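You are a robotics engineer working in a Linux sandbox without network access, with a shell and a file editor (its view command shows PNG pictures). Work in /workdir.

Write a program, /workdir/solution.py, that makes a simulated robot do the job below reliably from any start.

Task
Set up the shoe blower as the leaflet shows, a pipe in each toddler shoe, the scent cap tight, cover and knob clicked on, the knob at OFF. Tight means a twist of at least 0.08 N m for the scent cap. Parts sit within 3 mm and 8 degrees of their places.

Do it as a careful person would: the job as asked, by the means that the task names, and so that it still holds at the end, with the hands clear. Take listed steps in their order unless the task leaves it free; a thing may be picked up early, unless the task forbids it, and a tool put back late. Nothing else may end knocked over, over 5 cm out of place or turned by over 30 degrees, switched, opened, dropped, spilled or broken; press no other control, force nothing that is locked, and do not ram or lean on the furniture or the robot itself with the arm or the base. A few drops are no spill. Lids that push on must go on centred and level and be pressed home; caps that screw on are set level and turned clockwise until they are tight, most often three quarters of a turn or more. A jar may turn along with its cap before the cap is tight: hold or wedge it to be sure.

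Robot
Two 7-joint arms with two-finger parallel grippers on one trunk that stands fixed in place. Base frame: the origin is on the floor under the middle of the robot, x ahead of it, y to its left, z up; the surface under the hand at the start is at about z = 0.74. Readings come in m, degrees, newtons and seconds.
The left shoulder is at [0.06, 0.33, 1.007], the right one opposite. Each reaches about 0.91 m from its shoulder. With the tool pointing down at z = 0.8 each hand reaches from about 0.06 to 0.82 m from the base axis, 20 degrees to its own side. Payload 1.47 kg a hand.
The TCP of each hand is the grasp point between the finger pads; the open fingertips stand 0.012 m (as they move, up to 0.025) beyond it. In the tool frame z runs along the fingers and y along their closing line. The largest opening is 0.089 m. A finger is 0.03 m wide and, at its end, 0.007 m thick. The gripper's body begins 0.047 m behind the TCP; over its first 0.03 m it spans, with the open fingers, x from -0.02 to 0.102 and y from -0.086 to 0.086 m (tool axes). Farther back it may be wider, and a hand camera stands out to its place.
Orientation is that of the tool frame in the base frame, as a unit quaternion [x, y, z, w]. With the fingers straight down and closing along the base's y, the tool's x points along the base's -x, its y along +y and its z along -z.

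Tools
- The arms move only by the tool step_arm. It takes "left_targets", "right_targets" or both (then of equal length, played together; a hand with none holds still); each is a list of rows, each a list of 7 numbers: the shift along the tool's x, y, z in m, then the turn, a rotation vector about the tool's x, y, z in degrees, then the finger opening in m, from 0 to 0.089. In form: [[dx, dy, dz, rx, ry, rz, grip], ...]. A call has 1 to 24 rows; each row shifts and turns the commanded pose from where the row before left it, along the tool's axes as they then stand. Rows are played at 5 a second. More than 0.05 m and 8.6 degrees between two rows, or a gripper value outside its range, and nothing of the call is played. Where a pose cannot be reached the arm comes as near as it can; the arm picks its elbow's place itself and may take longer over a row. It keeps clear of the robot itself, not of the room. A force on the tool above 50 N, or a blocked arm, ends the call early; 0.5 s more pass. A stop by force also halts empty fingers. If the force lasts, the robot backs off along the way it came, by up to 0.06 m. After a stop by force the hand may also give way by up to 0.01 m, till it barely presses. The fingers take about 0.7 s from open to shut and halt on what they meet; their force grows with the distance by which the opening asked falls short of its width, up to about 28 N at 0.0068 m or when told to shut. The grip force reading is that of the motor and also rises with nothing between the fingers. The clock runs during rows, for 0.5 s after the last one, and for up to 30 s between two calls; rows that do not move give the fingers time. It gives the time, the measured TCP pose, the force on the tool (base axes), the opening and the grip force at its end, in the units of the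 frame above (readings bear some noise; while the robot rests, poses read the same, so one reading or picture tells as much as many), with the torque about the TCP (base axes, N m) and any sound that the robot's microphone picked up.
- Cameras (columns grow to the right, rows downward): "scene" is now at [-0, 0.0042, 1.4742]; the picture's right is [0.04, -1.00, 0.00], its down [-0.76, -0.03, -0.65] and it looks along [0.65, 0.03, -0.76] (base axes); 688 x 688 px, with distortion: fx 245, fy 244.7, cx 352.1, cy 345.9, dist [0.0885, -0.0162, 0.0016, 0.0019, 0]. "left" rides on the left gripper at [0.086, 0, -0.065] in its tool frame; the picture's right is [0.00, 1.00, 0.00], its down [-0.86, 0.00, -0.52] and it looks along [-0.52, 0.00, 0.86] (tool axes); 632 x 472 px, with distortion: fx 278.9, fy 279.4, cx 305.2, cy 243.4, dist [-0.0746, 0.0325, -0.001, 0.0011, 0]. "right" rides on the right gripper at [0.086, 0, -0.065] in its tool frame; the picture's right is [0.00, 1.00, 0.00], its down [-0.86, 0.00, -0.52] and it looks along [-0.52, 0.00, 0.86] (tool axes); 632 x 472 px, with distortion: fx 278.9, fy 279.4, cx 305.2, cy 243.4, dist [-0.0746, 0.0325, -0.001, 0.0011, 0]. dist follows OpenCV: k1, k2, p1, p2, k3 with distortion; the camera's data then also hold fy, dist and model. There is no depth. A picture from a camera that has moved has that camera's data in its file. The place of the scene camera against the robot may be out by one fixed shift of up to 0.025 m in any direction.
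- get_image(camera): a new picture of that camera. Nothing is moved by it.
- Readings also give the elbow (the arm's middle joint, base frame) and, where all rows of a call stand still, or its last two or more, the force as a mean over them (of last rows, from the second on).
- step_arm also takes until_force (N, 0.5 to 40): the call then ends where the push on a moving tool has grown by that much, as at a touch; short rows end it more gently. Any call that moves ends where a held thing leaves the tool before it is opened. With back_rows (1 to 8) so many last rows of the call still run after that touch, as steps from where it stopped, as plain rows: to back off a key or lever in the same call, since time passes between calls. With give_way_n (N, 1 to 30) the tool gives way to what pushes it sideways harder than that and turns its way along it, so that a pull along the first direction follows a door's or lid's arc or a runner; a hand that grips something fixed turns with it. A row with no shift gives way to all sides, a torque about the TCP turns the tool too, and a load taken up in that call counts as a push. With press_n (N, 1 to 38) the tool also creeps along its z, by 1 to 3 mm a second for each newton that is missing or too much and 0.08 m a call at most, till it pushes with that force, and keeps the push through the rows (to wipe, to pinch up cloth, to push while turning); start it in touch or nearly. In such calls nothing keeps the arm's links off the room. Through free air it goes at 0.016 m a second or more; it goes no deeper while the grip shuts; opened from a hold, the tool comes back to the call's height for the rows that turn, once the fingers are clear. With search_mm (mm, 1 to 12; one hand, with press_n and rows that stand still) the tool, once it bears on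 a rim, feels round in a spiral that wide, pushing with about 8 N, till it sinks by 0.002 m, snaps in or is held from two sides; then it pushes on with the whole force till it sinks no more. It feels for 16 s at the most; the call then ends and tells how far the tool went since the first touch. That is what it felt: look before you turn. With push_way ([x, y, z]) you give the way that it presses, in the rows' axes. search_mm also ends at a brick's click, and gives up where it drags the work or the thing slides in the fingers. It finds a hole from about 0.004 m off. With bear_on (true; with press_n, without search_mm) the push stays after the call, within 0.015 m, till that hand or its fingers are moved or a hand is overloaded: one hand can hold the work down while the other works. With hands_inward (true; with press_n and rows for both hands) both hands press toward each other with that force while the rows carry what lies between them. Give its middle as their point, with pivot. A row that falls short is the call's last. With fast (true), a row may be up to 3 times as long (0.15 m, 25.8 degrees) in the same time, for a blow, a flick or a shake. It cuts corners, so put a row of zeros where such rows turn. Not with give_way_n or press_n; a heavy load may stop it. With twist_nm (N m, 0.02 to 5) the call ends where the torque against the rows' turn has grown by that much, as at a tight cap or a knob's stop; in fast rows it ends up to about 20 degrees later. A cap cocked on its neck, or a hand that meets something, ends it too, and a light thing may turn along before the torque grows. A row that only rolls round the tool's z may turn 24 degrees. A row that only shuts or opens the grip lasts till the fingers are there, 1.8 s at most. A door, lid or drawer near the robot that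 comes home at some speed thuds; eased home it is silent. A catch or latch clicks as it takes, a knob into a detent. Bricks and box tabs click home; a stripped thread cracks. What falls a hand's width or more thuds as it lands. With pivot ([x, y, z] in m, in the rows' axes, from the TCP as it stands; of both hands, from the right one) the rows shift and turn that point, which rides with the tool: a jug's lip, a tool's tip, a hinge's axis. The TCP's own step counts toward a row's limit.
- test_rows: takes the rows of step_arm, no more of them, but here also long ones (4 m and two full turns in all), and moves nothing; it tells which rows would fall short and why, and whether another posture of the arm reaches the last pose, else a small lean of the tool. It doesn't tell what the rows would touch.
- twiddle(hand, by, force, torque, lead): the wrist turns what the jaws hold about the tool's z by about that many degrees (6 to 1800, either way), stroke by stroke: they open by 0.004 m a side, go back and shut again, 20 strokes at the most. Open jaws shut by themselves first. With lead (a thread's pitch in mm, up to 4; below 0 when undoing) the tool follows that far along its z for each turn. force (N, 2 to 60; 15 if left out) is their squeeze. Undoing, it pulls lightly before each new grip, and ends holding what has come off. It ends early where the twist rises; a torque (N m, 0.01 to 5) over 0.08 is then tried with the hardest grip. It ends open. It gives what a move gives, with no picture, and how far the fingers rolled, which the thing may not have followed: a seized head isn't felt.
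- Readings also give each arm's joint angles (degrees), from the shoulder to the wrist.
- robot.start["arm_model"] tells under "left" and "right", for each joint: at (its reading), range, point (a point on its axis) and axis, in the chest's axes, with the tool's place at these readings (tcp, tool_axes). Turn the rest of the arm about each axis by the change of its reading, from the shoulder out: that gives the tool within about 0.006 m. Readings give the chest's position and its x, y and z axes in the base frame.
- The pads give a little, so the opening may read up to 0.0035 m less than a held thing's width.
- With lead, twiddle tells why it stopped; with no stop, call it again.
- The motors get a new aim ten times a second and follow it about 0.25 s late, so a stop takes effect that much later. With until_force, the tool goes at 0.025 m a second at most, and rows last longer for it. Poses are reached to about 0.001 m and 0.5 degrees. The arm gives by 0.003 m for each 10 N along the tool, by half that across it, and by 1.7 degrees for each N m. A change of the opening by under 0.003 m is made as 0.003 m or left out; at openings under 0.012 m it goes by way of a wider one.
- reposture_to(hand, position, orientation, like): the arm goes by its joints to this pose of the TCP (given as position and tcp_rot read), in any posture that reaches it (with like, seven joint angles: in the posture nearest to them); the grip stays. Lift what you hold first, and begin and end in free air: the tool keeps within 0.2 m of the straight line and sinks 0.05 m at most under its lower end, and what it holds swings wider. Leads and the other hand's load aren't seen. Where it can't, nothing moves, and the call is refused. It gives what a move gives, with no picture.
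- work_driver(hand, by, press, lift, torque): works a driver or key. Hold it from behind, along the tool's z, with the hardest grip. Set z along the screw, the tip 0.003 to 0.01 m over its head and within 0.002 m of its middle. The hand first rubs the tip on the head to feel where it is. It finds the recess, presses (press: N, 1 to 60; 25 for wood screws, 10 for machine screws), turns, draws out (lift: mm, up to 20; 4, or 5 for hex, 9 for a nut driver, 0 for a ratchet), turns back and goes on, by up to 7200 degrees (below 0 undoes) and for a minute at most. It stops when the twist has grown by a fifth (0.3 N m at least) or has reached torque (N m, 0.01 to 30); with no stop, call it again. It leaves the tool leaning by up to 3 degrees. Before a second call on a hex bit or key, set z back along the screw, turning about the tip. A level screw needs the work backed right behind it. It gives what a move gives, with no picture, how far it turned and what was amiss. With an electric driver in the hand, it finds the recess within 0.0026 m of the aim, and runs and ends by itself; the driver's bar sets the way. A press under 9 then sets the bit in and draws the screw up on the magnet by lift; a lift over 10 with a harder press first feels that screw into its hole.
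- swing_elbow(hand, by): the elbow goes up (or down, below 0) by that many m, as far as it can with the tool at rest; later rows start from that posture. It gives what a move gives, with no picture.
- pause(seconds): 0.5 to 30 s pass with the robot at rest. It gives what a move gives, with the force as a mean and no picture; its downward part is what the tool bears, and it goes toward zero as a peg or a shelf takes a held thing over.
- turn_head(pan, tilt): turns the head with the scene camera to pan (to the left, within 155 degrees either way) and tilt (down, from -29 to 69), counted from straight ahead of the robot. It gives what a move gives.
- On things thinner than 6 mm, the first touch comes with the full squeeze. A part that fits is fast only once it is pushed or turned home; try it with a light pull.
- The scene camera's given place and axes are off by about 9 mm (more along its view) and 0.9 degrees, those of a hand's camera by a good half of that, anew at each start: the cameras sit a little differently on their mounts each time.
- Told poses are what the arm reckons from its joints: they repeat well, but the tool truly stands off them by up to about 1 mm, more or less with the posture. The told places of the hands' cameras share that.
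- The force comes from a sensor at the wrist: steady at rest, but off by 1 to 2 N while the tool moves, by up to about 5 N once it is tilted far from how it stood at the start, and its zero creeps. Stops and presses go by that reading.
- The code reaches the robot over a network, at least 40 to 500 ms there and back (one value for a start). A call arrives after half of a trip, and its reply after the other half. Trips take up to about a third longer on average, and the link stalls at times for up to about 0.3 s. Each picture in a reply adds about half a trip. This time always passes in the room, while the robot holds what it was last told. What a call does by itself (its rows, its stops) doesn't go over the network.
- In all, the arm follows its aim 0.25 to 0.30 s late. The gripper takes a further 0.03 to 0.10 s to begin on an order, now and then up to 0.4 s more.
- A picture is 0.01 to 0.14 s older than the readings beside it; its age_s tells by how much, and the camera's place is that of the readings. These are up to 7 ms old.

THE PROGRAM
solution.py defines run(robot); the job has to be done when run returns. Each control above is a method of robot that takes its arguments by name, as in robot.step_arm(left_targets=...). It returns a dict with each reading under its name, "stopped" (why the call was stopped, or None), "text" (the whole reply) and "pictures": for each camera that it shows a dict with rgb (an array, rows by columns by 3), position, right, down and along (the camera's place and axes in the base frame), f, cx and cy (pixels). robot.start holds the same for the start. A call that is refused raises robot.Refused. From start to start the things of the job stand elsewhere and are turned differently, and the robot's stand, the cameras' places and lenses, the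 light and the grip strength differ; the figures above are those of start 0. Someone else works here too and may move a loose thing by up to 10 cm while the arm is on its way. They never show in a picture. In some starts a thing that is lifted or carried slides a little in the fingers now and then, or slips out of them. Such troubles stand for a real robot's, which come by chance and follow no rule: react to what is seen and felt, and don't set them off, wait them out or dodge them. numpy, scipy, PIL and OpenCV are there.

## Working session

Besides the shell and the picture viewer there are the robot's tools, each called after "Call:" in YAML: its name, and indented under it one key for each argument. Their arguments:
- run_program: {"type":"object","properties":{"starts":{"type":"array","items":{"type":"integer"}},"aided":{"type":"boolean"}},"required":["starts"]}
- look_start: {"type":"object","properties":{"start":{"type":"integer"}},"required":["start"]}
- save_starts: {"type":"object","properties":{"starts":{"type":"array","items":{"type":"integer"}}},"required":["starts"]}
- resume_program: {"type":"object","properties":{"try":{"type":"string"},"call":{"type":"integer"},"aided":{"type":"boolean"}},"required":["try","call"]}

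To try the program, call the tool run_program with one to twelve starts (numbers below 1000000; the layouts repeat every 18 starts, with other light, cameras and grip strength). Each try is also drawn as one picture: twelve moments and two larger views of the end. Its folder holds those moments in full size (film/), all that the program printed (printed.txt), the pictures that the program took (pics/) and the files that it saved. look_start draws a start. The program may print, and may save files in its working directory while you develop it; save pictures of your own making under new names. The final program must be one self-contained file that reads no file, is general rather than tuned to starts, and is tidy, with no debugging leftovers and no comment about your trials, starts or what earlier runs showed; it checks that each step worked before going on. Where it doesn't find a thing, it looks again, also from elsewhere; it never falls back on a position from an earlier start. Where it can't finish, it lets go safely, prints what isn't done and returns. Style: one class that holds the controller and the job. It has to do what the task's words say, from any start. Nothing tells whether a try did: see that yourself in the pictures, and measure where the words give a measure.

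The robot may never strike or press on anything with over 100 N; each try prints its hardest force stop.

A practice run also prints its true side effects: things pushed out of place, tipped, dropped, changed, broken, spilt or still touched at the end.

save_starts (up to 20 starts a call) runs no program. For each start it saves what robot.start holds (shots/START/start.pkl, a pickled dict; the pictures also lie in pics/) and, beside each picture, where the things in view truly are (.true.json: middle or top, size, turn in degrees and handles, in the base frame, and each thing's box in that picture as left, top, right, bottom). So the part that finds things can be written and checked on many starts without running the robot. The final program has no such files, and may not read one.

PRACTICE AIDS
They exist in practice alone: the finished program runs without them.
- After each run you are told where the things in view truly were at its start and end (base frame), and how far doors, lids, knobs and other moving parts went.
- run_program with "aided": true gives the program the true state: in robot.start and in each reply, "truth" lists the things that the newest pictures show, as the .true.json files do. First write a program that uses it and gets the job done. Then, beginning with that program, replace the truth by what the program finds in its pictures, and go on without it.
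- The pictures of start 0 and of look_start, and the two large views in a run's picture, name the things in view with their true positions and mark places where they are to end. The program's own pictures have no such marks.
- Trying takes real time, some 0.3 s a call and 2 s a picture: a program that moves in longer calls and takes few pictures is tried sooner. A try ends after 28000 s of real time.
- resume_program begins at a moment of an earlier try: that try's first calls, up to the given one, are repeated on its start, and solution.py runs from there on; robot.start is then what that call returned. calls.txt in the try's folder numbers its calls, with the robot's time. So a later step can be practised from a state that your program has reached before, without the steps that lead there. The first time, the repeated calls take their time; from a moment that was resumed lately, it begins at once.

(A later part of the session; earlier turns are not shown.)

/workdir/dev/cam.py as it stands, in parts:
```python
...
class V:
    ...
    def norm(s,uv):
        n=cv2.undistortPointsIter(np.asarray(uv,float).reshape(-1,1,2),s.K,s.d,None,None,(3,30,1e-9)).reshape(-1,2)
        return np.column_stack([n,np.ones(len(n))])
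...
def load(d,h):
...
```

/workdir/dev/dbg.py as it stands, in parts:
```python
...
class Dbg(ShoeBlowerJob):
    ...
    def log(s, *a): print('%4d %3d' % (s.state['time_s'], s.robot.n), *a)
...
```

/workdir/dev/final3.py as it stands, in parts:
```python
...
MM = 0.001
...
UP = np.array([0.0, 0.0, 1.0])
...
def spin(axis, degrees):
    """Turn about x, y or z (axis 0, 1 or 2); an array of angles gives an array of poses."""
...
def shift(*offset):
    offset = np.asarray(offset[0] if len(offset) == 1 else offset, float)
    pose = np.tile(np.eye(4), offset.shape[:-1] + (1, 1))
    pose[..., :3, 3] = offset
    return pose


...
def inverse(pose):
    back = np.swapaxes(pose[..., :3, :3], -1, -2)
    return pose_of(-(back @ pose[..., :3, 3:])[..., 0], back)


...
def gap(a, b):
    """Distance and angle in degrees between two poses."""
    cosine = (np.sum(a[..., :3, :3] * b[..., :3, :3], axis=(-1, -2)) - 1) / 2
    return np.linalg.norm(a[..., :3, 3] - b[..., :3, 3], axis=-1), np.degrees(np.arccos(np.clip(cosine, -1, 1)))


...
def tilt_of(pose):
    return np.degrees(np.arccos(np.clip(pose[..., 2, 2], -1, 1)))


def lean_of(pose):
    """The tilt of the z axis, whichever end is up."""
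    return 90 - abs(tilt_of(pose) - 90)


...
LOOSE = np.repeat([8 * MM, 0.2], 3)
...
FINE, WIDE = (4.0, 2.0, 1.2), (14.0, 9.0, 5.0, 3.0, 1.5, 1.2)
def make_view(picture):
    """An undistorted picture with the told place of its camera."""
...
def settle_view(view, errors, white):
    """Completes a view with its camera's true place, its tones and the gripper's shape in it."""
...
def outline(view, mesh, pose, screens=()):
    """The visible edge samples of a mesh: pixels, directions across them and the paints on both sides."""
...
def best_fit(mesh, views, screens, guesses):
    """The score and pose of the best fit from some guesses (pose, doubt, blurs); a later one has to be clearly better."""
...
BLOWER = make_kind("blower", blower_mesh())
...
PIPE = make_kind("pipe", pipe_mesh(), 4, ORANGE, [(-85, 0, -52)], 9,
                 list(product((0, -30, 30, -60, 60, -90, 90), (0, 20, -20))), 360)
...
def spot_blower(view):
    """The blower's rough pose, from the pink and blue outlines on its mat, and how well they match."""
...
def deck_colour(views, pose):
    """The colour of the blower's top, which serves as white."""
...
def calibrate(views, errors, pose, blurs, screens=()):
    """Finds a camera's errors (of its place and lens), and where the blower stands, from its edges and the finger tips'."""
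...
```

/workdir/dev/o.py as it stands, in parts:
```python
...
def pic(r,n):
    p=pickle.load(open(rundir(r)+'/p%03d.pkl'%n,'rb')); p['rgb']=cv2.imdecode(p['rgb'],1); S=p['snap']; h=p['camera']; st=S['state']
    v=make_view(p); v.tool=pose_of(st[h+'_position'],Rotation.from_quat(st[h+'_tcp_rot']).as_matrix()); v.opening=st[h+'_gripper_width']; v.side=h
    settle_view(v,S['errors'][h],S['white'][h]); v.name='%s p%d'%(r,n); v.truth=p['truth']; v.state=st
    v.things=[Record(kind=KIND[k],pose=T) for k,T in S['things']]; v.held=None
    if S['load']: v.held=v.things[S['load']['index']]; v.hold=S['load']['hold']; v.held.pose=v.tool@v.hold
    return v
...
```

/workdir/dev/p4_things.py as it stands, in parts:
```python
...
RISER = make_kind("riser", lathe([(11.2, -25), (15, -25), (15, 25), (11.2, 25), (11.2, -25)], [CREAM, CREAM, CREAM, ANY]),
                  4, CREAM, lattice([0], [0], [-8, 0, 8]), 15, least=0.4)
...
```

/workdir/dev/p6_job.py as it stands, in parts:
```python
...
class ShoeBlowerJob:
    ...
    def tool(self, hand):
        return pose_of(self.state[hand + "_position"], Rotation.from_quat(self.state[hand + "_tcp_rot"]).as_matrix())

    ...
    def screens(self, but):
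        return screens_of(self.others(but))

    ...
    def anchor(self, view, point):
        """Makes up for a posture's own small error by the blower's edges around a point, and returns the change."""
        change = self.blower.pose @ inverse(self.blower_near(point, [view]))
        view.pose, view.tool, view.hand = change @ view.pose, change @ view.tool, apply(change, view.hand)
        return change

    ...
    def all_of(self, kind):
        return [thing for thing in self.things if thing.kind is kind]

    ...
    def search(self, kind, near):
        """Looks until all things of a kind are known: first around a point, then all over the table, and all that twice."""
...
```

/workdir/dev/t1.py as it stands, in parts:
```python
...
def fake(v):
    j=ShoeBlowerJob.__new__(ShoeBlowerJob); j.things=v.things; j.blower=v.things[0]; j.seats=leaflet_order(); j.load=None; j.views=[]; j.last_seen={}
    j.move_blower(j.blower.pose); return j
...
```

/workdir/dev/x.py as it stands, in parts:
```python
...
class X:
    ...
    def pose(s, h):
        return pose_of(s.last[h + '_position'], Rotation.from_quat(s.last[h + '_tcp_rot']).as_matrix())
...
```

View /workdir/v/b.png

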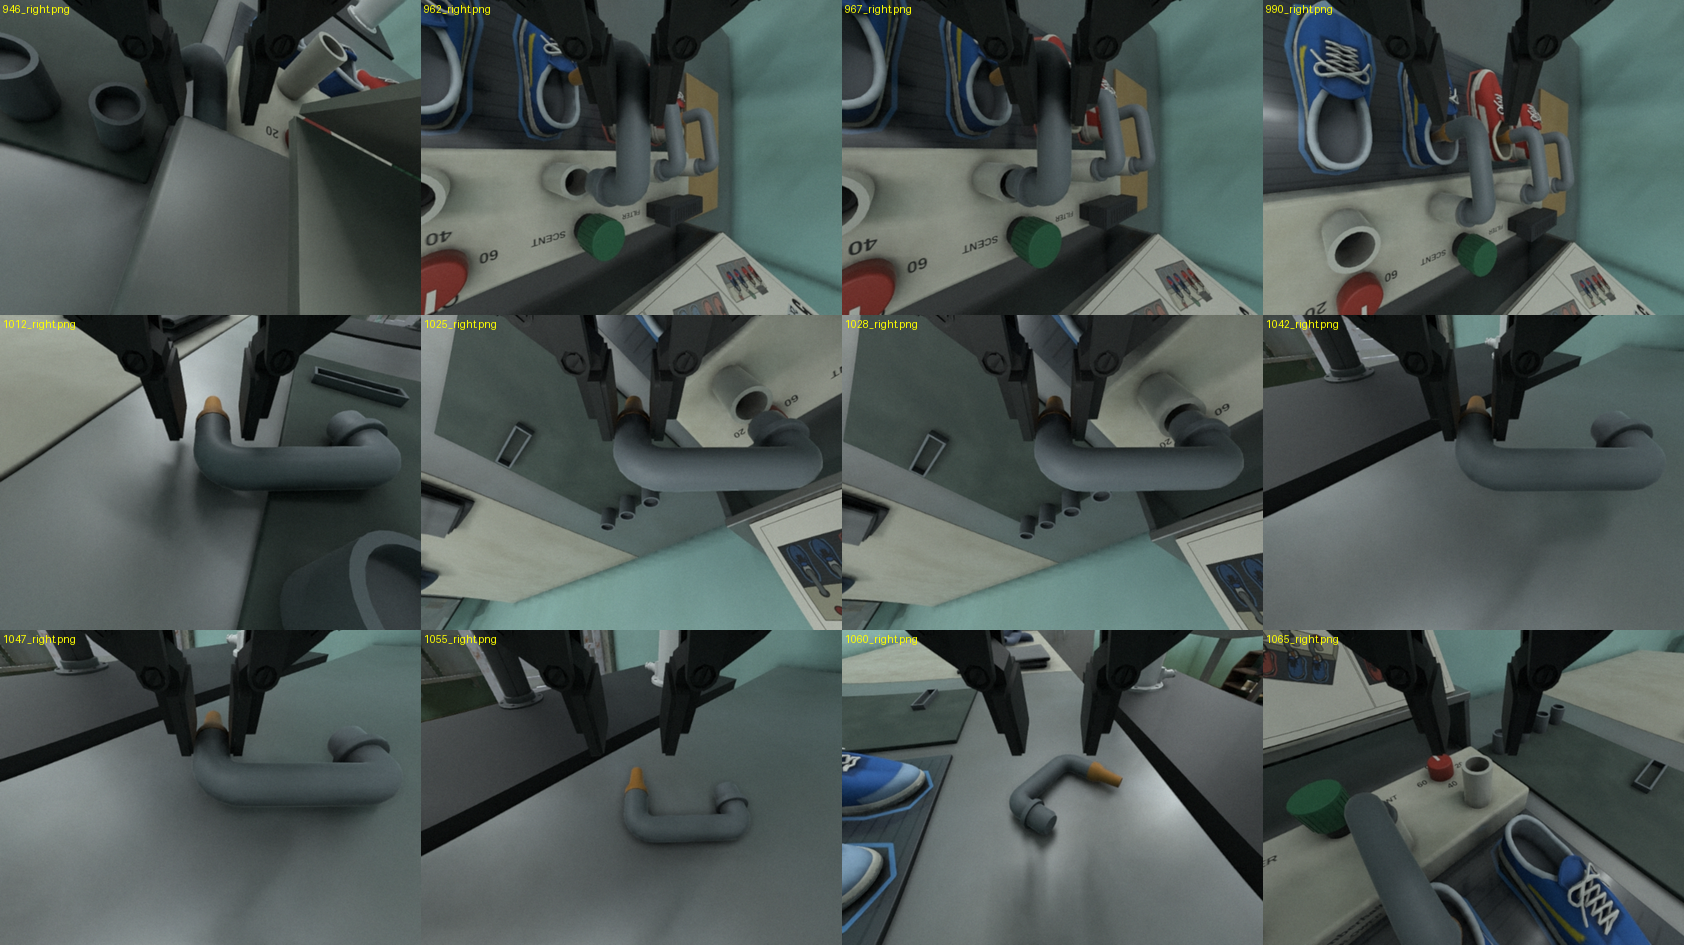

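View /workdir/v/a.png

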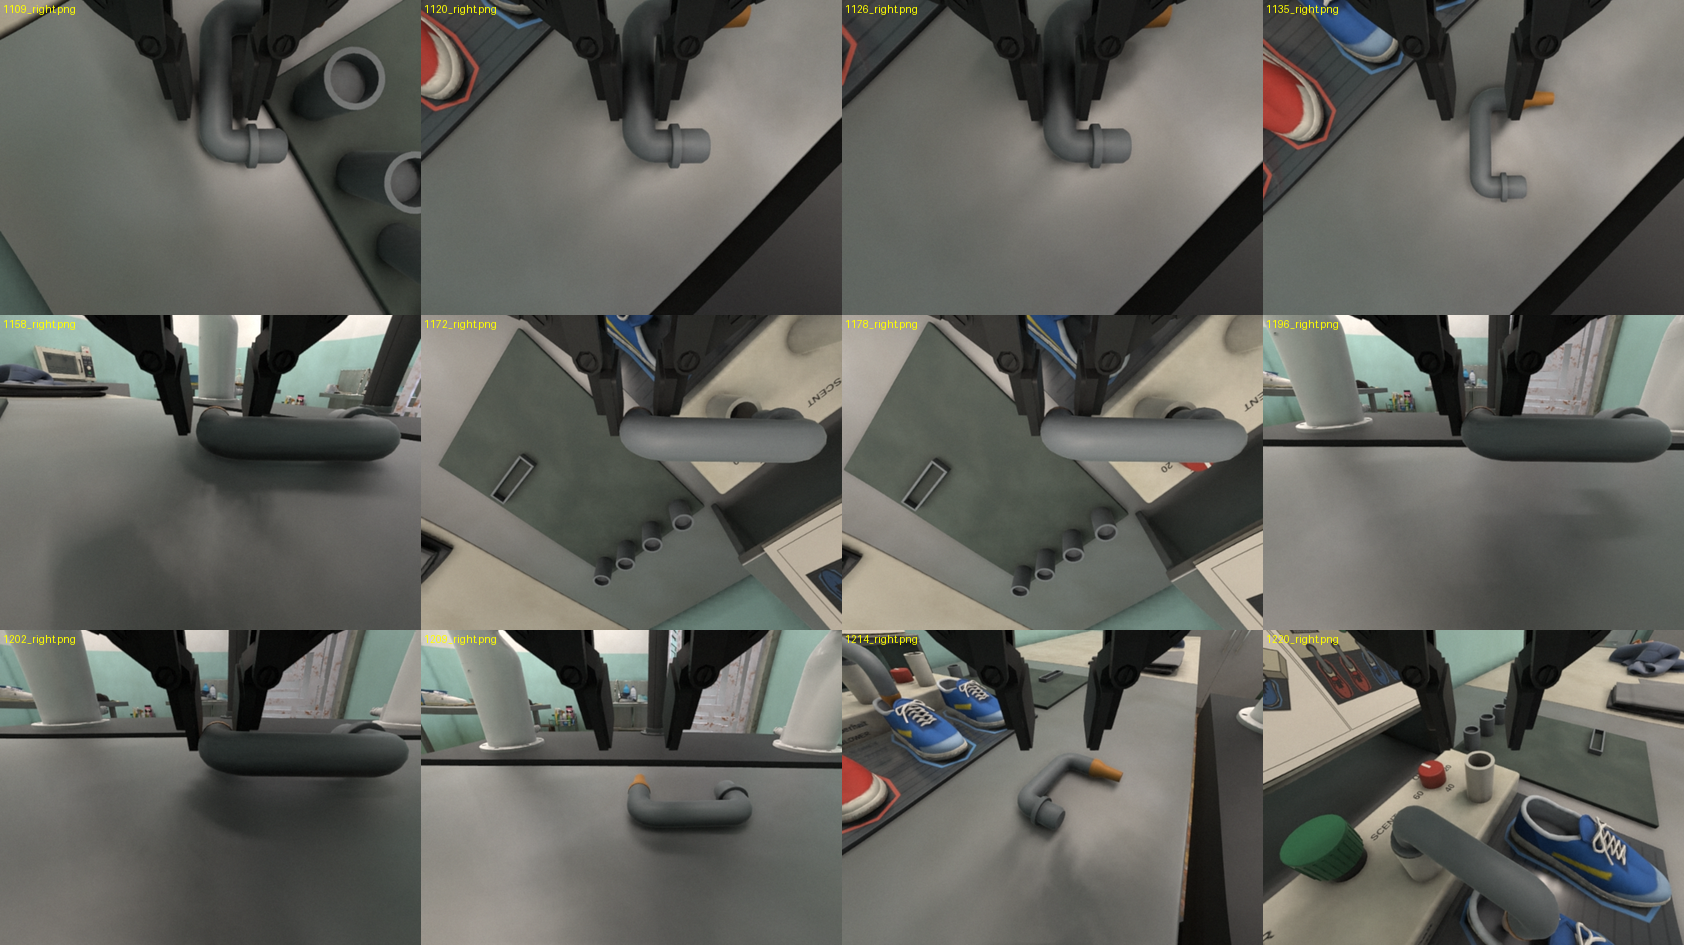

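```bash
cd /workdir && cat dev/p3_vision.py | sed -n 1,260p; cat dev/t1.py; ls dev; ls runs | sed 's/_start.*//' | uniq -c | tail -16; cat runs/032_start141/pics/1176_right.json
```

```text
# ---------------------------------------------------------------- pictures

BOX = block((0, 0, 0), (1, 1, 1)).triangles / MM
# Doubts in a pose: three shifts and three turns.
LOOSE = np.repeat([8 * MM, 0.2], 3)
SLID = np.array([12 * MM, 12 * MM, 0.1 * MM, 0.001, 0.001, 0.25])
HELD = np.array([0.8 * MM, 0.8 * MM, 0.8 * MM, 0.01, 0.015, 0.02])
SAGGED = np.array([1.2 * MM, 0.8 * MM, 1.5 * MM, 0.01, 0.03, 0.02])
SLIPPED = np.array([6 * MM, 1.5 * MM, 6 * MM, 0.02, 0.2, 0.04])
FINE, WIDE = (4.0, 2.0, 1.2), (14.0, 9.0, 5.0, 3.0, 1.5, 1.2)


def make_view(picture):
    """An undistorted picture with the told place of its camera."""
    lens = np.array([[picture["f"], 0, picture["cx"]], [0, picture.get("fy", picture["f"]), picture["cy"]], [0, 0, 1.0]])
    height, width = picture["rgb"].shape[:2]
    u, v = cv2.initUndistortRectifyMap(lens, np.array(picture.get("dist", np.zeros(5)), float), None, lens,
                                       (width, height), cv2.CV_32FC1)
    rgb = cv2.remap(np.asarray(picture["rgb"], np.float32), u, v, cv2.INTER_CUBIC, borderMode=cv2.BORDER_REPLICATE)
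    axes = Rotation.from_matrix(np.column_stack([picture["right"], picture["down"], picture["along"]])).as_matrix()
    told = pose_of(picture["position"], axes)
    valid = (u > 2) & (u < width - 3) & (v > 2) & (v < height - 3)
    valid[:3] = valid[-3:] = valid[:, :3] = valid[:, -3:] = False
    return Record(rgb=cv2.GaussianBlur(np.clip(rgb, 0, 255), (0, 0), 0.7), valid=valid, told=told, lens=lens)


def correct(view, errors):
    """Allows for a camera's errors: three shifts, three turns, two focal lengths and the picture's centre."""
    view.pose = view.told @ twist(errors[:6])
    view.focal, view.centre = view.lens.diagonal()[:2] * (1 + errors[6:8]), view.lens[:2, 2] + errors[8:]


def settle_view(view, errors, white):
    """Completes a view with its camera's true place, its tones and the gripper's shape in it."""
    correct(view, errors)
    view.white = np.float32(white)
    view.tone = tones(view.rgb / view.white)
    blocks = [apply(view.tool, BOX * (high - low + 2) * MM + (low - 1) * MM) for low, high in hand_blocks(view.opening)]
    view.hand, clear = np.concatenate(blocks), view.valid.astype(np.uint8)
    for corners in blocks:
        pixels, depth = project(view, corners.reshape(-1, 3))
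        if np.sum(depth > 5 * MM) > 3:
            cv2.fillConvexPoly(clear, cv2.convexHull(np.clip(pixels[depth > 5 * MM], -3000, 3000).astype(np.int32)), 0)
    view.clear = clear > 0
    return view


def tones(colours):
    """Two measures of hue and one of light."""
    red, green, blue = np.moveaxis(np.log(colours + 0.06, dtype=np.float32), -1, 0)
    return np.stack([red - green, blue - green, np.maximum(np.maximum(red, green), blue)], -1)


def likeness(tone, paint):
    """How well tones suit paints, from 0 to 1."""
    red, blue, play, dark, bright = np.moveaxis(PALETTE[paint], -1, 0)
    beyond = np.maximum(np.maximum(dark - tone[..., 2], tone[..., 2] - bright), 0) / 0.12
    play = play + 0.09 * np.maximum(-1.25 - tone[..., 2], 0)
    return (1 + (((tone[..., 0] - red) ** 2 + (tone[..., 1] - blue) ** 2) / play ** 2 + beyond ** 2) ** 2 / 8) ** -1


def project(view, points):
    local = (points - view.pose[:3, 3]) @ view.pose[:3, :3]
    return local[..., :2] / np.maximum(local[..., 2:], 1e-3) * view.focal + view.centre, local[..., 2]


def shows(view, point):
    """Whether a point lies well within a picture, and near enough."""
    pixel, depth = project(view, point)
    return bool(0.05 < depth < 0.5 and np.all(np.abs(pixel - view.centre) < 0.8 * view.centre))


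def lookup(image, pixels):
    """Nearest values of an image; pixels outside it take the border's."""
    column = np.clip(np.rint(pixels[..., 0]), 0, image.shape[1] - 1).astype(np.intp)
    return image[np.clip(np.rint(pixels[..., 1]), 0, image.shape[0] - 1).astype(np.intp), column]


def hidden(view, points, triangles, margin=0.8 * MM):
    """Which points lie behind any of the triangles."""
    pixels, depth = project(view, points)
    corners, far = project(view, triangles)
    low, high = corners.min(1), corners.max(1)
    edge1, edge2 = corners[:, 1] - corners[:, 0], corners[:, 2] - corners[:, 0]
    area = edge1[:, 0] * edge2[:, 1] - edge1[:, 1] * edge2[:, 0]
    near = np.flatnonzero((far.min(1) > 5 * MM) & (area < -1e-6) & (high > pixels.min(0, initial=1e9)).all(1)
                          & (low < pixels.max(0, initial=-1e9)).all(1))
    u, v = pixels[:, :1], pixels[:, 1:]
    i, j = np.nonzero((u >= low[near, 0]) & (u <= high[near, 0]) & (v >= low[near, 1]) & (v <= high[near, 1]))
    j = near[j]
    offset = pixels[i] - corners[j, 0]
    s = (offset[:, 0] * edge2[j, 1] - offset[:, 1] * edge2[j, 0]) / area[j]
    t = (offset[:, 1] * edge1[j, 0] - offset[:, 0] * edge1[j, 1]) / area[j]
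    nearness = (1 - s - t) / far[j, 0] + s / far[j, 1] + t / far[j, 2]
    covered = (s >= 0) & (t >= 0) & (s + t <= 1) & (nearness * (depth[i] - margin) > 1)
    return np.bincount(i[covered], minlength=len(points)) > 0


def outline(view, mesh, pose, screens=()):
    """The visible edge samples of a mesh: pixels, directions across them and the paints on both sides."""
    eye = apply(inverse(pose), view.pose[None, :3, 3])
    facing = np.einsum("nsj,nj->ns", mesh.sides, eye - mesh.points) > 0
    index = np.flatnonzero((facing[:, 0] != facing[:, 1]) | (facing[:, 0] & mesh.sharp))
    points = apply(pose, mesh.points[index])
    pixels, depth = project(view, points)
    keep = lookup(view.valid, pixels) & (depth > 0.03)
    keep[keep] = ~hidden(view, points[keep], np.concatenate([apply(pose, mesh.triangles), view.hand, *screens]))
    index, points, pixels = index[keep], points[keep], pixels[keep]
    along = (project(view, points + 1e-4 * mesh.tangents[index] @ pose[:3, :3].T)[0] - pixels) / 1e-4
    return Record(index=index, points=points, pixels=pixels, across=unit(along) @ [[0, -1], [1, 0]],
                  coats=np.where(facing[index], mesh.coats[index], ANY),
                  weight=np.minimum(np.linalg.norm(along, axis=1) * mesh.length[index], 6.0))


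def colour_steps(view, line, reach):
    """The strongest steps in colour across each edge sample: their offsets in pixels and their credit."""
    offsets = np.arange(-reach - 3, reach + 3.1)
    grid = line.pixels[:, None] + offsets[:, None] * line.across[:, None]
    sideways = (line.across @ [[0, -1], [1, 0]])[:, None]
    strip = sum(cv2.remap(view.rgb, (grid + k * sideways).astype(np.float32), None, cv2.INTER_LINEAR,
                          borderMode=cv2.BORDER_REPLICATE) for k in (-1.3, 0, 1.3)) / 3
    slope = np.linalg.norm(strip[:, 2:] - strip[:, :-2], axis=2) / 2
    before, middle, after = slope[:, 1:-3], slope[:, 2:-2], slope[:, 3:-1]
    place = offsets[3:-3] + np.clip((before - after) / np.minimum(before + after - 2 * middle, -1e-6) / 2, -0.5, 0.5)
    credit = (middle >= before) * (middle > after) * middle ** 2 / (middle ** 2 + 3.5 ** 2)
    tone = tones(strip / view.white)
    credit *= ((0.2 + 0.8 * likeness(tone[:, 5:-1], line.coats[:, :1]))
               * (0.2 + 0.8 * likeness(tone[:, 1:-5], line.coats[:, 1:])))
    best = np.argsort(-credit, axis=1)[:, :4]
    return np.take_along_axis(place, best, 1), np.take_along_axis(credit, best, 1)


def motion_across(view, line, pivot):
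    """Pixels that the samples move across their edges for a shift and a turn about the pivot."""
    local = (line.points - view.pose[:3, 3]) @ view.pose[:3, :3]
    lateral = line.across * view.focal / local[:, 2:]
    push = np.column_stack([lateral, -np.sum(lateral * local[:, :2], 1) / local[:, 2]]) @ view.pose[:3, :3].T
    return np.column_stack([push, np.cross(line.points - pivot, push)])


def step_toward(rows, blur, doubt, drift):
    """The change of some values that draws edge samples onto the steps near them.

    rows hold the samples' motions for each value, their weights and their steps; drift is the change made so far.
    """
    motion, weight, places, credit = map(np.concatenate, zip(*rows))
    stiffness, change = np.diag(1 / np.square(doubt)), np.zeros(len(doubt))
    for narrowing in (1.0, 1.0, 0.8, 0.8, 0.6, 0.6):
        share = credit * np.exp(-0.5 * ((places - (motion @ change)[:, None]) / (blur * narrowing)) ** 2)
        total = share.sum(1) + 1e-9
        weighted = motion.T * (weight / (6 * blur ** 2) * total / (total + 0.25))
        change = np.linalg.solve(weighted @ motion + stiffness,
                                 weighted @ ((share * places).sum(1) / total) - stiffness @ drift)
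    return change


def fit(mesh, pose, views, screens, doubt, blurs=(4.0, 2.0, 1.0), axes=np.eye(3)):
    """Moves a mesh until its edges lie on the pictures' edges.

    screens are triangles that may hide it; doubt is that in the first pose, along and about the given axes.
    """
    first, middle, axes = pose, mesh.skin.mean(0, keepdims=True), np.kron(np.eye(2), axes)
    for blur in blurs:
        pivot = apply(pose, middle)[0]
        lines = [(view, outline(view, mesh, pose, screens)) for view in views]
        rows = [(motion_across(view, line, pivot) @ axes, line.weight, *colour_steps(view, line, int(2.5 * blur) + 1))
                for view, line in lines if len(line.weight)]
        if rows:
            drift = np.r_[pivot - apply(first, middle)[0], Rotation.from_matrix(pose[:3, :3] @ first[:3, :3].T).as_rotvec()]
            pose = shift(pivot) @ twist(axes @ step_toward(rows, blur, doubt, drift @ axes)) @ shift(-pivot) @ pose
    return pose


def agreement(mesh, pose, views, screens):
    """How well the pictures bear out a pose, from 0 to 1."""
    edges, seen, colour, skin = 0.0, 1e-9, 0.0, 1e-9
    every = slice(None, None, len(mesh.skin) // 250 + 1)
    points, normals, paints = apply(pose, mesh.skin[every]), mesh.normals[every] @ pose[:3, :3].T, mesh.paints[every]
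    for view in views:
        line = outline(view, mesh, pose, screens)
        if len(line.weight) == 0:
            continue
        places, credit = colour_steps(view, line, 3)
        edges += line.weight @ np.max(credit * np.exp(-0.5 * (places / 1.2) ** 2), 1)
        seen += line.weight.sum()
        pixels, depth = project(view, points)
        weight = (np.sum(normals * unit(view.pose[:3, 3] - points), 1)
                  * lookup(view.valid, pixels) * (paints != ANY) / depth ** 2)
        shown = np.flatnonzero((weight > 0) & (depth > 0.03))
        shown = shown[~hidden(view, points[shown], np.concatenate([apply(pose, mesh.triangles), view.hand, *screens]))]
        colour += weight[shown] @ likeness(lookup(view.tone, pixels[shown]), paints[shown])
        skin += weight[shown].sum()
    return edges / (seen + 60) * np.sqrt(colour / skin)


def imprint(view, mesh, pose, screens):
    """The mesh with its edges where a picture shows them, plus the screened ones: it finds the thing from that side."""
    line = outline(view, mesh, pose)
    if len(line.weight) == 0:
        return mesh
    screened = ~np.isin(line.index, outline(view, mesh, pose, screens).index)
    places, credit = colour_steps(view, line, 6)
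    credit *= np.exp(-0.5 * (places / 3) ** 2)
    keep, places[screened] = screened | (credit.max(1) > 0.12), 0
    offsets = (np.take_along_axis(places, credit.argmax(1)[:, None], 1)
               * line.across / view.focal * project(view, line.points)[1][:, None])
    points, index = apply(inverse(pose), line.points + offsets @ view.pose[:3, :2].T)[keep], line.index[keep]
    toward = unit(apply(inverse(pose), view.pose[None, :3, 3]) - points)
    return Record(**{**vars(mesh), "triangles": mesh.triangles[:0], "points": points,
                     "tangents": mesh.tangents[index], "coats": line.coats[keep],
                     "sides": np.stack([toward, toward], 1), "sharp": keep[keep], "length": mesh.length[index]})


def squeezed(mesh, way, share):
    """The mesh with its edges as they lie when a grip takes a share off its width along a direction."""
    return Record(**{**vars(mesh), "points": mesh.points - np.outer((mesh.points - mesh.skin.mean(0)) @ way * share, way)})


def best_fit(mesh, views, screens, guesses):
    """The score and pose of the best fit from some guesses (pose, doubt, blurs); a later one has to be clearly better."""
    best = (-1.0, None)
    for pose, doubt, blurs in guesses:
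        pose = fit(mesh, pose, views, screens, doubt, blurs)
        score = agreement(mesh, pose, views, screens)
        if score > 1.12 * best[0]:
            best = (score, pose)
    return best


def held_fit(edges, view, held):
    """Where a part in the fingers lies; any change needs proof, and a slide downward the least."""
    guesses = [(held, HELD, FINE), *[(shift(0, 0, -sag * MM) @ held, SAGGED, FINE) for sag in (4, 8, 12)],
               (held, SLIPPED, WIDE)]
    poses = np.array([fit(edges, pose, [view], [], doubt, blurs, view.tool[:3, :3]) for pose, doubt, blurs in guesses])
    moves = apply(poses - held, edges.skin).mean(1)
    sags = np.maximum(-moves[:, 2], 0)
    proof = 1 + gap(poses, held)[1] / 40 + np.linalg.norm(moves + np.outer(sags, UP), axis=1) / (25 * MM) + sags / (60 * MM)
    proof[1:] += 0.1
    return poses[np.argmax([agreement(edges, pose, [view], []) for pose in poses] / proof)]


def paint_peaks(views, paint, radius, low, high, most):
    """Places in a box that several pictures show in one paint, the best first."""
    grid = np.stack(np.meshgrid(*[np.arange(a, b, 5 * MM) for a, b in zip(low, high)], indexing="ij"), -1)
    votes, voters = np.zeros((2,) + grid.shape[:3], np.float32)
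    for view in views:
        pixels, depth = project(view, grid)
        seen = lookup(view.clear, pixels) & (depth > 0.05) & (depth < 0.6)
        votes += seen * lookup(likeness(view.tone, paint), pixels)
        voters += seen
    share, width = (votes / (voters + 1)) ** 2, radius / (10 * MM)
    strength = gaussian_filter(share, width) - gaussian_filter(share, 2.5 * width)
    peaks = (strength == maximum_filter(strength, 2 * int(width) + 3)) & (strength > 0.01)
    return grid[peaks][np.argsort(-strength[peaks])[:most]]


def rough_scores(mesh, poses, views, width=3.5 * MM):
    """A quick, forgiving score for many poses: the right paint inside the outline and another colour outside it."""
    edge, every = slice(None, None, len(mesh.points) // 500 + 1), slice(None, None, len(mesh.skin) // 70 + 1)
# offline examine on saved pictures: t1.py RUN
exec(open('/workdir/dev/o.py').read().split("if __name__")[0])
import re
def fake(v):
    j=ShoeBlowerJob.__new__(ShoeBlowerJob); j.things=v.things; j.blower=v.things[0]; j.seats=leaflet_order(); j.load=None; j.views=[]; j.last_seen={}
    j.move_blower(j.blower.pose); return j
if __name__=='__main__':
  for r in sys.argv[1:]:
    L=open(rundir(r)+'/log.txt').read().split('\n')
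    for a,b in zip(L,L[1:]):
        m=re.search(r'fit exam p(\d+)',a); k=re.search(r'HOME ([a-z ]+) ',b)
        if not m or not k: continue
        n=int(m[1]); vs=[pic(r,n-1),pic(r,n)]; v=vs[1]; j=fake(v); kind=KIND[k[1].strip()]
        pairs=[(gap(s.pose,t.pose)[0],i,ii) for i,s in enumerate(j.seats) if s.kind is kind for ii,t in enumerate(j.things) if t.kind is kind and shows(v,t.pose[:3,3])]
        if kind.count>1: pairs=[(np.linalg.norm(project(v,j.things[ii].pose[:3,3])[0]-v.centre)+1e3*d,i,ii) for d,i,ii in pairs]
        _,i,ii=min(pairs); seat,part=j.seats[i],j.things[ii]; b0=j.blower.pose
        try: j.examine(part,seat,vs); e=''
        except RuntimeError as x: e=str(x)
        d=Record(robot=Record(truth=v.truth)); mf=j.misfit(seat,part)
        print(r,n,kind.name,'%.2f g%d'%tuple(LAST),'mis %.1f %.1f %.1f'%(mf[0]*1e3,mf[1]*1e3,mf[2]),Dbg.err(d,kind,part.pose),'B',V((j.blower.pose-b0)[:3,3]*1e3) if j.blower.pose is not b0 else '',e)
base.py
c1.py
c2.py
c3.py
c3a.txt
c3b.txt
c4.py
c5.py
c6.py
cam.py
colours.pkl
dbg.py
dv.py
e1.py
e10.py
e11.py
e2.py
e20.py
e3.py
e4.py
e5.py
e6.py
e7.py
e8.py
e9.py
f1.py
f2.py
f3.py
f4.py
f5.py
f6.py
final1.py
final2.py
final3.py
found.pkl
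found0.pkl
found1.pkl
g1.py
g10.py
g11.py
g12.py
g13.py
g14.py
g2.py
g3.py
g4.py
g5.py
g6.py
g7.py
g8.py
g9.py
h1.py
h2.py
h3.py
h4.py
h5.py
i1.py
i2.py
i3.py
k1.py
k2.py
k3.py
k4.py
k5.py
last.py
lay.py
lay2.py
lg.sh
m1.py
m2.py
m3.py
mk.sh
mont.py
n1.py
n1_021_start76.pkl
n1_021_start80.pkl
n1a.txt
n1b.txt
n2.py
o.py
p0_head.py
p1_kin.py
p2_mesh.py
p3_vision.py
p4_things.py
p5_plan.py
p6_job.py
pk.py
q1.py
q2.py
q3.py
q4.py
q5.py
shoe.npy
slip.py
sm.sh
t1.py
t2.py
t3.py
t4.py
t5.py
wrap.py
x.py
      1 017
      6 018
      6 019
      6 020
      6 021
      6 022
      6 023
      6 024
      2 025
      1 026
      6 027
      1 028
      1 029
      6 030
      6 031
      6 032
{"position": [0.7179, -0.0807, 0.9815], "right": [0.0095, -1.0, 0.0005], "down": [-0.8544, -0.0078, 0.5195], "along": [-0.5195, -0.0053, -0.8545], "f": 278.9, "cx": 305.2, "cy": 243.4, "fy": 279.4, "dist": [-0.0746, 0.0325, -0.001, 0.0011, 0], "model": "radial", "age_s": 0.066}
```

```bash
cd /workdir && cat dev/o.py | head -40; sed -n '/^def make_kind/,/^def lattice/p;/^RISER/,+3p;/^def calibrate/,/^# ---/p' dev/p4_things.py; cat > dev/r1.py <<'E'
# riser score in held-pipe views
exec(open('/workdir/dev/t1.py').read().split("if __name__=='__main__':\n  for r")[0])
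import glob
ROCK=np.array([MM,MM,.5*MM,.03,.03,.01])
def score(j,v,seat):
    riser=min(j.all_of(RISER),key=lambda t:gap(t.pose,seat.pose)[0]); sc=j.screens(riser)
    w=outline(v,RISER.mesh,seat.pose,sc).weight.sum()
    a=best_fit(RISER.mesh,[v],sc,[(seat.pose,ROCK,FINE)])
    return w,a[0],tilt_of(a[1])
if __name__=='__main__':
  for d in sys.argv[1:]:
    r=d.split('/')[-1]; out=[]
    L=open(d+'/log.txt').read().split('\n'); kind=None
    for a in L:
        if 'PLAN' in a: kind=a.split()[3]
        m=re.search(r'held p(\d+)',a)
        if not m or kind!='pipe': continue
        v=pic(r,int(m[1])); j=fake(v); ld=pickle.load(open(d+'/p%03d.pkl'%int(m[1]),'rb'))['snap']['load']
        pipe=j.things[ld['index']]; pipe.pose=v.tool@ld['hold']
        seat=min([s for s in j.seats if s.kind is RISER],key=lambda s:np.linalg.norm((s.pose-pipe.pose)[:2,3]))
        if np.linalg.norm((seat.pose-pipe.pose)[:2,3])>.015 or not j.all_of(RISER): continue
        j.anchor(v,seat.pose[:3,3]+.05*UP); out.append('%s:%d/%.2f/%d'%(m[1],*score(j,v,seat)))
    print(r,' '.join(out),flush=True)
E
ls -d runs/019* runs/020* runs/021* | xargs -P 6 -n 1 python3 dev/r1.py
```

```text
import pickle, glob, os, time, sys
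exec(''.join(open('/workdir/dev/'+f).read() for f in ['p0_head.py','p1_kin.py','p2_mesh.py','p3_vision.py','p4_things.py','p5_plan.py','p6_job.py','dbg.py']))
from PIL import Image, ImageDraw
_s=open('/workdir/dev/dv.py').read(); exec(_s[_s.index('def overlay'):_s.index('def shapefit')])
def rundir(r): return sorted(glob.glob('/workdir/runs/%s'%(r if '_' in str(r) else '*_start%s'%r)))[-1]
def pic(r,n):
    p=pickle.load(open(rundir(r)+'/p%03d.pkl'%n,'rb')); p['rgb']=cv2.imdecode(p['rgb'],1); S=p['snap']; h=p['camera']; st=S['state']
    v=make_view(p); v.tool=pose_of(st[h+'_position'],Rotation.from_quat(st[h+'_tcp_rot']).as_matrix()); v.opening=st[h+'_gripper_width']; v.side=h
    settle_view(v,S['errors'][h],S['white'][h]); v.name='%s p%d'%(r,n); v.truth=p['truth']; v.state=st
    v.things=[Record(kind=KIND[k],pose=T) for k,T in S['things']]; v.held=None
    if S['load']: v.held=v.things[S['load']['index']]; v.hold=S['load']['hold']; v.held.pose=v.tool@v.hold
    return v
def others(v,t): return screens_of([k for k in v.things if k is not t])
def nearest(v,kind=None):
    c=apply(v.tool,np.array([[0,0,.04]]))[0]; return min([t for t in v.things if t.kind not in (BLOWER,TRAY) and kind in (None,t.kind.name)],key=lambda t:np.linalg.norm(t.pose[:3,3]-c))
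def show(items,size=330,cols=4,gain=1.3):
    ims=[]
    for r,n,*k in items:
        v=pic(r,n); t=v.held or nearest(v,*k); ims.append(overlay(v,[(t.kind.mesh,t.pose)],size=size,pad=30,gain=gain,screens=others(v,t)))
    row(ims,cols=cols)
def full(items,cols=2,marks=True):
    ims=[]
    for r,n in items:
        v=pic(r,n); im=np.clip(v.rgb,0,255).astype(np.uint8).copy()
        for t in v.things*marks:
            for p in outline(v,t.kind.mesh,t.pose,others(v,t)).pixels: cv2.circle(im,(int(p[0]*16),int(p[1]*16)),8,(255,0,255),-1,cv2.LINE_AA,4)
        im=Image.fromarray(im[::-1,::-1]); ImageDraw.Draw(im).text((2,2),v.name,fill=(255,255,0)); ims.append(im)
    row(ims,cols=cols)
if __name__=='__main__' and len(sys.argv)>2 and sys.argv[0].endswith('o.py'):
    (full if sys.argv[1]=='f' else show)([(a.split(':')[0],int(a.split(':')[1]),*a.split(':')[2:]) for a in sys.argv[2:]])
def make_kind(name, mesh, count=1, paint=ANY, anchors=((0, 0, 0),), radius=12, leans=((0, 0), (90, 0)), period=180,
              least=0.3, lookalikes=(np.eye(4),), marks=()):
    """A kind of part and how to find it.

    anchors are points amid the paint that it is sought by, leans are turns about x and y that it may rest at, and
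    marks (light points, dark points, their normal, their contrast) tell its lookalike poses apart.
    """
    headings = spin(2, np.arange(0, period, 15))[:, None]
    rests = np.array([np.concatenate(headings @ spin(0, x) @ spin(1, y) @ shift(np.multiply(anchors, -MM)))
                      for x, y in leans])
    corners = mesh.triangles.reshape(-1, 3)
    ways = np.array([way for way in product((-1, -0.4, 0, 0.4, 1), repeat=3) if any(way)])
    return Record(name=name, mesh=mesh, count=count, paint=paint, radius=radius * MM, rests=rests, least=least,
                  lookalikes=np.array(lookalikes),
                  hull=corners[np.unique(np.argmax(corners @ ways.T, 0))], tree=cKDTree(mesh.skin),
                  marks=[(np.multiply(light, MM), np.multiply(dark, MM), normal, contrast)
                         for light, dark, normal, contrast in marks])


def lattice(xs, ys, zs):
RISER = make_kind("riser", lathe([(11.2, -25), (15, -25), (15, 25), (11.2, 25), (11.2, -25)], [CREAM, CREAM, CREAM, ANY]),
                  4, CREAM, lattice([0], [0], [-8, 0, 8]), 15, least=0.4)
RED_SHOE, BLUE_SHOE = (make_kind(name, shoe_mesh(paint), 2, paint, lattice((0, 15, 30, 45), [0], [27]), 28,
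                                 ((0, 0), (90, 0), (-90, 0)), 360, 0.23)
def calibrate(views, errors, pose, blurs, screens=()):
    """Finds a camera's errors (of its place and lens), and where the blower stands, from its edges and the finger tips'."""
    doubt = np.r_[[10 * MM] * 3, [0.012] * 3, 0.01, 0.01, 2.5, 2.5, 0.05, 0.05, 0.1 * MM, 2e-4, 2e-4, 0.01]
    first, values = shift(*pose[:2, 3], TABLE) @ spin(2, yaw_of(pose)), np.r_[errors, np.zeros(6)]
    for blur in blurs:
        pose, rows = first @ twist(values[10:]), []
        for view in views:
            correct(view, values[:10])
            bare = Record(**{**vars(view), "hand": view.hand[:0]})
            lines = [(outline(view, BLOWER.mesh, pose, screens), 1)]
            lines += [(outline(bare, tips_mesh(view.opening), view.tool), 0)] * (blur < 5)
            for line, fixed in lines:
                if len(line.weight):
                    motion = np.c_[-motion_across(view, line, view.pose[:3, 3]) @ np.kron(np.eye(2), view.pose[:3, :3]),
                                   (line.pixels - view.centre) * line.across, line.across,
                                   motion_across(view, line, pose[:3, 3]) @ np.kron(np.eye(2), pose[:3, :3]) * fixed]
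                    rows.append((motion, line.weight, *colour_steps(view, line, int(2.5 * blur) + 1)))
        values += step_toward(rows, blur, doubt, values)
    return values[:10], first @ twist(values[10:])
019_start36 
019_start47 138:342/0.59/0 139:332/0.59/0 145:224/0.58/0 146:209/0.55/0 152:229/0.55/0 153:225/0.52/0 159:294/0.52/0 160:290/0.43/0
020_start55 341:289/0.65/0 342:283/0.55/0 348:232/0.62/0 349:237/0.57/0 355:311/0.53/1 356:318/0.48/0 362:301/0.57/0 363:303/0.48/0
019_start49 153:371/0.63/0 154:365/0.62/0 160:217/0.57/0 161:245/0.58/0 167:352/0.69/0 168:348/0.65/0 174:416/0.72/0 175:465/0.70/0 181:307/0.55/0 182:305/0.44/0
019_start51 146:275/0.63/0 147:260/0.60/0 153:207/0.62/0 154:219/0.56/0 160:282/0.53/0 161:285/0.47/0 167:526/0.63/3 168:293/0.62/0 174:273/0.52/0 175:280/0.42/0
019_start50 145:301/0.69/0 146:306/0.63/0 152:242/0.64/0 153:253/0.59/0 159:321/0.60/0 160:321/0.47/0 173:221/0.59/0 174:196/0.56/1 180:305/0.61/0 181:315/0.52/0
019_start43 128:352/0.57/0 129:348/0.54/0 135:233/0.56/0 136:243/0.52/0 142:245/0.47/0 143:226/0.40/0 149:315/0.47/0 150:232/0.53/0 151:191/0.48/0 152:191/0.45/0 158:304/0.53/0 159:309/0.46/0
020_start57 149:162/0.29/0 150:135/0.14/0 156:305/0.63/0 157:303/0.65/0 163:240/0.26/2 164:233/0.28/2 170:313/0.52/0 171:318/0.40/0 177:321/0.54/0 178:322/0.48/0
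020_start64 196:158/0.34/0 197:134/0.30/0 212:552/0.71/0 213:505/0.62/0 226:631/0.67/0 227:566/0.53/0 239:157/0.59/0 240:133/0.54/0
020_start71 117:287/0.58/0 118:272/0.54/0 124:216/0.52/0 125:221/0.52/0 131:302/0.55/0 132:305/0.47/0 138:287/0.56/0 139:300/0.44/0
020_start63 122:280/0.66/0 123:281/0.67/0 129:228/0.62/0 130:220/0.56/0 136:305/0.61/0 137:295/0.52/0 143:297/0.63/0 144:303/0.52/0
020_start56 120:300/0.66/0 121:305/0.59/0 127:237/0.59/0 128:242/0.58/0 134:325/0.61/0 135:321/0.53/0 141:418/0.70/0 142:331/0.67/0 153:581/0.59/1 154:286/0.58/0 165:180/0.30/1 166:140/0.47/1 172:313/0.56/0 173:309/0.55/0
021_start76 115:239/0.40/0 116:240/0.29/0 122:280/0.63/0 123:280/0.60/0 129:229/0.55/0 130:237/0.51/0 136:300/0.55/0 137:303/0.48/0
021_start80 122:265/0.38/0 123:274/0.31/0 129:305/0.61/0 130:327/0.57/0 136:233/0.57/0 137:247/0.58/0 143:236/0.60/0 144:248/0.59/0
021_start77 110:176/0.24/0 111:147/0.18/0 117:230/0.57/0 118:231/0.57/0 124:317/0.55/0 125:322/0.46/0 131:307/0.60/0 132:317/0.49/0
021_start84 127:301/0.65/0 128:309/0.58/0 134:238/0.63/0 135:249/0.53/0 141:228/0.49/0 142:238/0.41/0 148:339/0.66/0 149:336/0.66/0
021_start78 119:146/0.22/0 120:131/0.12/0 126:197/0.50/0 127:209/0.53/0 133:282/0.51/0 134:283/0.46/0 140:266/0.52/0 141:274/0.45/0
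021_start88 134:278/0.64/0 135:283/0.60/0 141:219/0.60/0 142:230/0.54/0 148:303/0.57/0 149:301/0.50/0 155:296/0.57/0 156:291/0.47/0
```

```bash
cd /workdir && cat > dev/r2.py <<'E'
exec(open('/workdir/dev/r1.py').read().split("if __name__=='__main__':\n  for d")[0])
import json
v0=pic('021_start88',134); MOUNT=inverse(v0.tool)@v0.told
def raw(d,f,errors,white,opening):
    p=json.load(open('%s/pics/%s.json'%(d,f))); p['rgb']=np.array(Image.open('%s/pics/%s.png'%(d,f)).convert('RGB'))
    v=make_view(p); v.tool=v.told@inverse(MOUNT); v.opening=opening; v.name=f; return settle_view(v,errors,white)
def calib(d,hand):
    fs=sorted([f.split('/')[-1][:-5] for f in glob.glob(d+'/pics/*_%s.json'%hand)],key=lambda f:int(f.split('_')[0])); fs=[f for f in fs if int(f.split('_')[0])>0][:4]
    errors,white,views,pose=np.zeros(10),(200,197,180),[],None
    for f in fs:
        views.append(raw(d,f,errors,white,.089))
        if pose is None: pose=spot_blower(views[0])[1]
        errors,pose=calibrate(views,errors,pose,(12,8,5.5,4,2.5,1.5)); white=deck_colour(views,pose); views=[settle_view(v,errors,white) for v in views]
    errors,pose=calibrate(views,errors,pose,(2.5,1.5,1,1)); return errors,white,pose
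def cocked(j,v,seat):
    riser=min(j.all_of(RISER),key=lambda t:gap(t.pose,seat.pose)[0]); sc=j.screens(riser)
    home=best_fit(RISER.mesh,[v],sc,[(seat.pose,ROCK,FINE)])[0]
    leans=seat.pose@spin(2,np.arange(0,360,60))@shift(0,0,-5*MM)@spin(1,22)@shift(0,0,17*MM)
    s,p=best_fit(RISER.mesh,[v],sc,[(T,LOOSE,WIDE[1:]) for T in leans])
    return home,s,lean_of(p),np.linalg.norm((p@shift(0,0,.025)-seat.pose)[:2,3])*1e3
if __name__=='__main__':
    d='/workdir/runs/032_start141'; errors,white,pose=calib(d,'right'); print(pose[:3,3])
    for f,h in (('1176_right',.04),('1180_right',.0215)):
        v=raw(d,f,errors,white,.0195); v.things=[Record(kind=BLOWER,pose=pose)]; j=fake(v); seat=j.seats[8]
        j.things+=[Record(kind=RISER,pose=seat.pose),Record(kind=PIPE,pose=shift(0,0,h)@j.seats[16].pose)]
        j.anchor(v,seat.pose[:3,3]+.05*UP); t=time.time(); print(f,score(j,v,seat),cocked(j,v,seat),time.time()-t)
E
python3 dev/r2.py
cat > dev/r3.py <<'E'
exec(open('/workdir/dev/r2.py').read().split("if __name__=='__main__':\n    d=")[0])
src=open('/workdir/dev/r1.py').read(); src=src[src.index("if __name__=='__main__':\n  for d"):].replace("'%s:%d/%.2f/%d'%(m[1],*score(j,v,seat))","'%s:%.2f/%.2f/%d/%d'%(m[1],*cocked(j,v,seat))")
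exec(src)
E
ls -d runs/019* runs/020* runs/021* | xargs -P 6 -n 1 python3 dev/r3.py
```

```text
[ 0.7  0.1  0.7]
1176_right (np.float64(296.91944448249996), np.float64(0.1839688871549108), np.float64(0.8082853598755302)) (np.float64(0.1839688871549108), np.float64(0.4222926636285561), np.float64(29.737436537564854), np.float64(22.65618102681509)) 0.12976527214050293
1180_right (np.float64(300.15186831415633), np.float64(0.1857161477404804), np.float64(0.8573971269137809)) (np.float64(0.1857161477404804), np.float64(0.25719090420482665), np.float64(21.584052889425635), np.float64(11.275533984198997)) 0.12974286079406738
019_start36 
019_start49 153:0.63/0.31/11/11 154:0.62/0.33/15/9 160:0.57/0.47/3/1 161:0.58/0.38/18/10 167:0.69/0.34/30/17 168:0.65/0.43/14/7 174:0.72/0.72/0/2 175:0.70/0.69/0/1 181:0.55/0.35/17/9 182:0.44/0.30/22/12
019_start51 146:0.63/0.30/25/18 147:0.60/0.40/13/7 153:0.62/0.42/6/6 154:0.56/0.38/25/12 160:0.53/0.32/22/10 161:0.47/0.31/15/17 167:0.63/0.40/4/0 168:0.62/0.47/15/10 174:0.52/0.29/18/14 175:0.42/0.29/20/13
019_start47 138:0.59/0.37/5/5 139:0.59/0.40/11/6 145:0.58/0.55/2/0 146:0.55/0.40/20/11 152:0.55/0.34/19/10 153:0.52/0.37/19/11 159:0.52/0.52/0/0 160:0.43/0.42/0/0
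019_start50 145:0.69/0.33/25/19 146:0.63/0.32/24/19 152:0.64/0.37/21/12 153:0.59/0.42/23/13 159:0.60/0.34/27/18 160:0.47/0.30/28/17 173:0.59/0.32/22/11 174:0.56/0.42/23/11 180:0.61/0.34/20/16 181:0.52/0.52/0/0
020_start55 341:0.65/0.40/10/9 342:0.55/0.30/21/16 348:0.62/0.39/21/12 349:0.57/0.45/20/12 355:0.53/0.27/20/15 356:0.48/0.28/20/16 362:0.57/0.58/3/0 363:0.48/0.35/17/14
019_start43 128:0.57/0.37/5/6 129:0.54/0.37/15/9 135:0.56/0.39/9/10 136:0.52/0.35/17/12 142:0.47/0.29/21/8 143:0.40/0.31/19/7 149:0.47/0.27/25/16 150:0.53/0.32/24/12 151:0.48/0.30/19/16 152:0.45/0.36/17/7 158:0.53/0.33/27/15 159:0.46/0.45/0/0
020_start63 122:0.66/0.41/10/10 123:0.67/0.43/5/6 129:0.62/0.42/19/10 130:0.56/0.42/20/10 136:0.61/0.34/16/15 137:0.52/0.32/24/15 143:0.63/0.63/0/0 144:0.52/0.36/15/14
020_start64 196:0.34/0.29/17/15 197:0.30/0.30/24/15 212:0.71/0.28/21/9 213:0.62/0.44/17/8 226:0.67/0.29/27/16 227:0.53/0.34/12/5 239:0.59/0.46/13/5 240:0.54/0.37/17/9
020_start71 117:0.58/0.37/10/9 118:0.54/0.35/10/6 124:0.52/0.37/22/11 125:0.52/0.41/19/11 131:0.55/0.30/18/15 132:0.47/0.29/19/16 138:0.56/0.56/0/1 139:0.44/0.42/0/0
020_start57 149:0.29/0.32/19/21 150:0.14/0.33/21/18 156:0.63/0.39/15/10 157:0.65/0.44/7/4 163:0.26/0.32/20/8 164:0.28/0.35/13/8 170:0.52/0.31/21/16 171:0.40/0.28/15/15 177:0.54/0.28/19/14 178:0.48/0.28/18/15
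021_start76 115:0.40/0.29/18/10 116:0.29/0.23/14/11 122:0.63/0.38/12/16 123:0.60/0.37/8/4 129:0.55/0.37/15/10 130:0.51/0.38/23/13 136:0.55/0.32/3/6 137:0.48/0.45/3/0
020_start56 120:0.66/0.33/30/22 121:0.59/0.40/7/4 127:0.59/0.39/18/10 128:0.58/0.38/19/11 134:0.61/0.30/18/15 135:0.53/0.35/14/6 141:0.70/0.68/0/0 142:0.67/0.46/15/11 153:0.59/0.51/1/2 154:0.58/0.39/7/0 165:0.30/0.41/17/20 166:0.47/0.46/9/6 172:0.56/0.57/0/0 173:0.55/0.35/22/15
021_start78 119:0.22/0.20/26/19 120:0.12/0.20/26/18 126:0.50/0.43/5/1 127:0.53/0.42/19/9 133:0.51/0.36/18/16 134:0.46/0.35/22/16 140:0.52/0.35/20/15 141:0.45/0.30/18/13
021_start77 110:0.24/0.28/21/19 111:0.18/0.29/22/18 117:0.57/0.33/19/9 118:0.57/0.37/22/10 124:0.55/0.33/23/15 125:0.46/0.33/17/15 131:0.60/0.35/17/13 132:0.49/0.32/22/14
021_start80 122:0.38/0.32/28/17 123:0.31/0.29/21/17 129:0.61/0.32/18/11 130:0.57/0.40/17/16 136:0.57/0.37/18/9 137:0.58/0.41/20/11 143:0.60/0.42/20/11 144:0.59/0.44/20/10
021_start84 127:0.65/0.37/11/9 128:0.58/0.35/9/5 134:0.63/0.40/21/11 135:0.53/0.35/22/11 141:0.49/0.29/17/7 142:0.41/0.38/0/1 148:0.66/0.34/22/14 149:0.66/0.39/11/5
021_start88 134:0.64/0.41/9/9 135:0.60/0.40/8/5 141:0.60/0.41/17/9 142:0.54/0.37/24/8 148:0.57/0.34/23/11 149:0.50/0.39/20/8 155:0.57/0.31/24/13 156:0.47/0.33/9/7
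```

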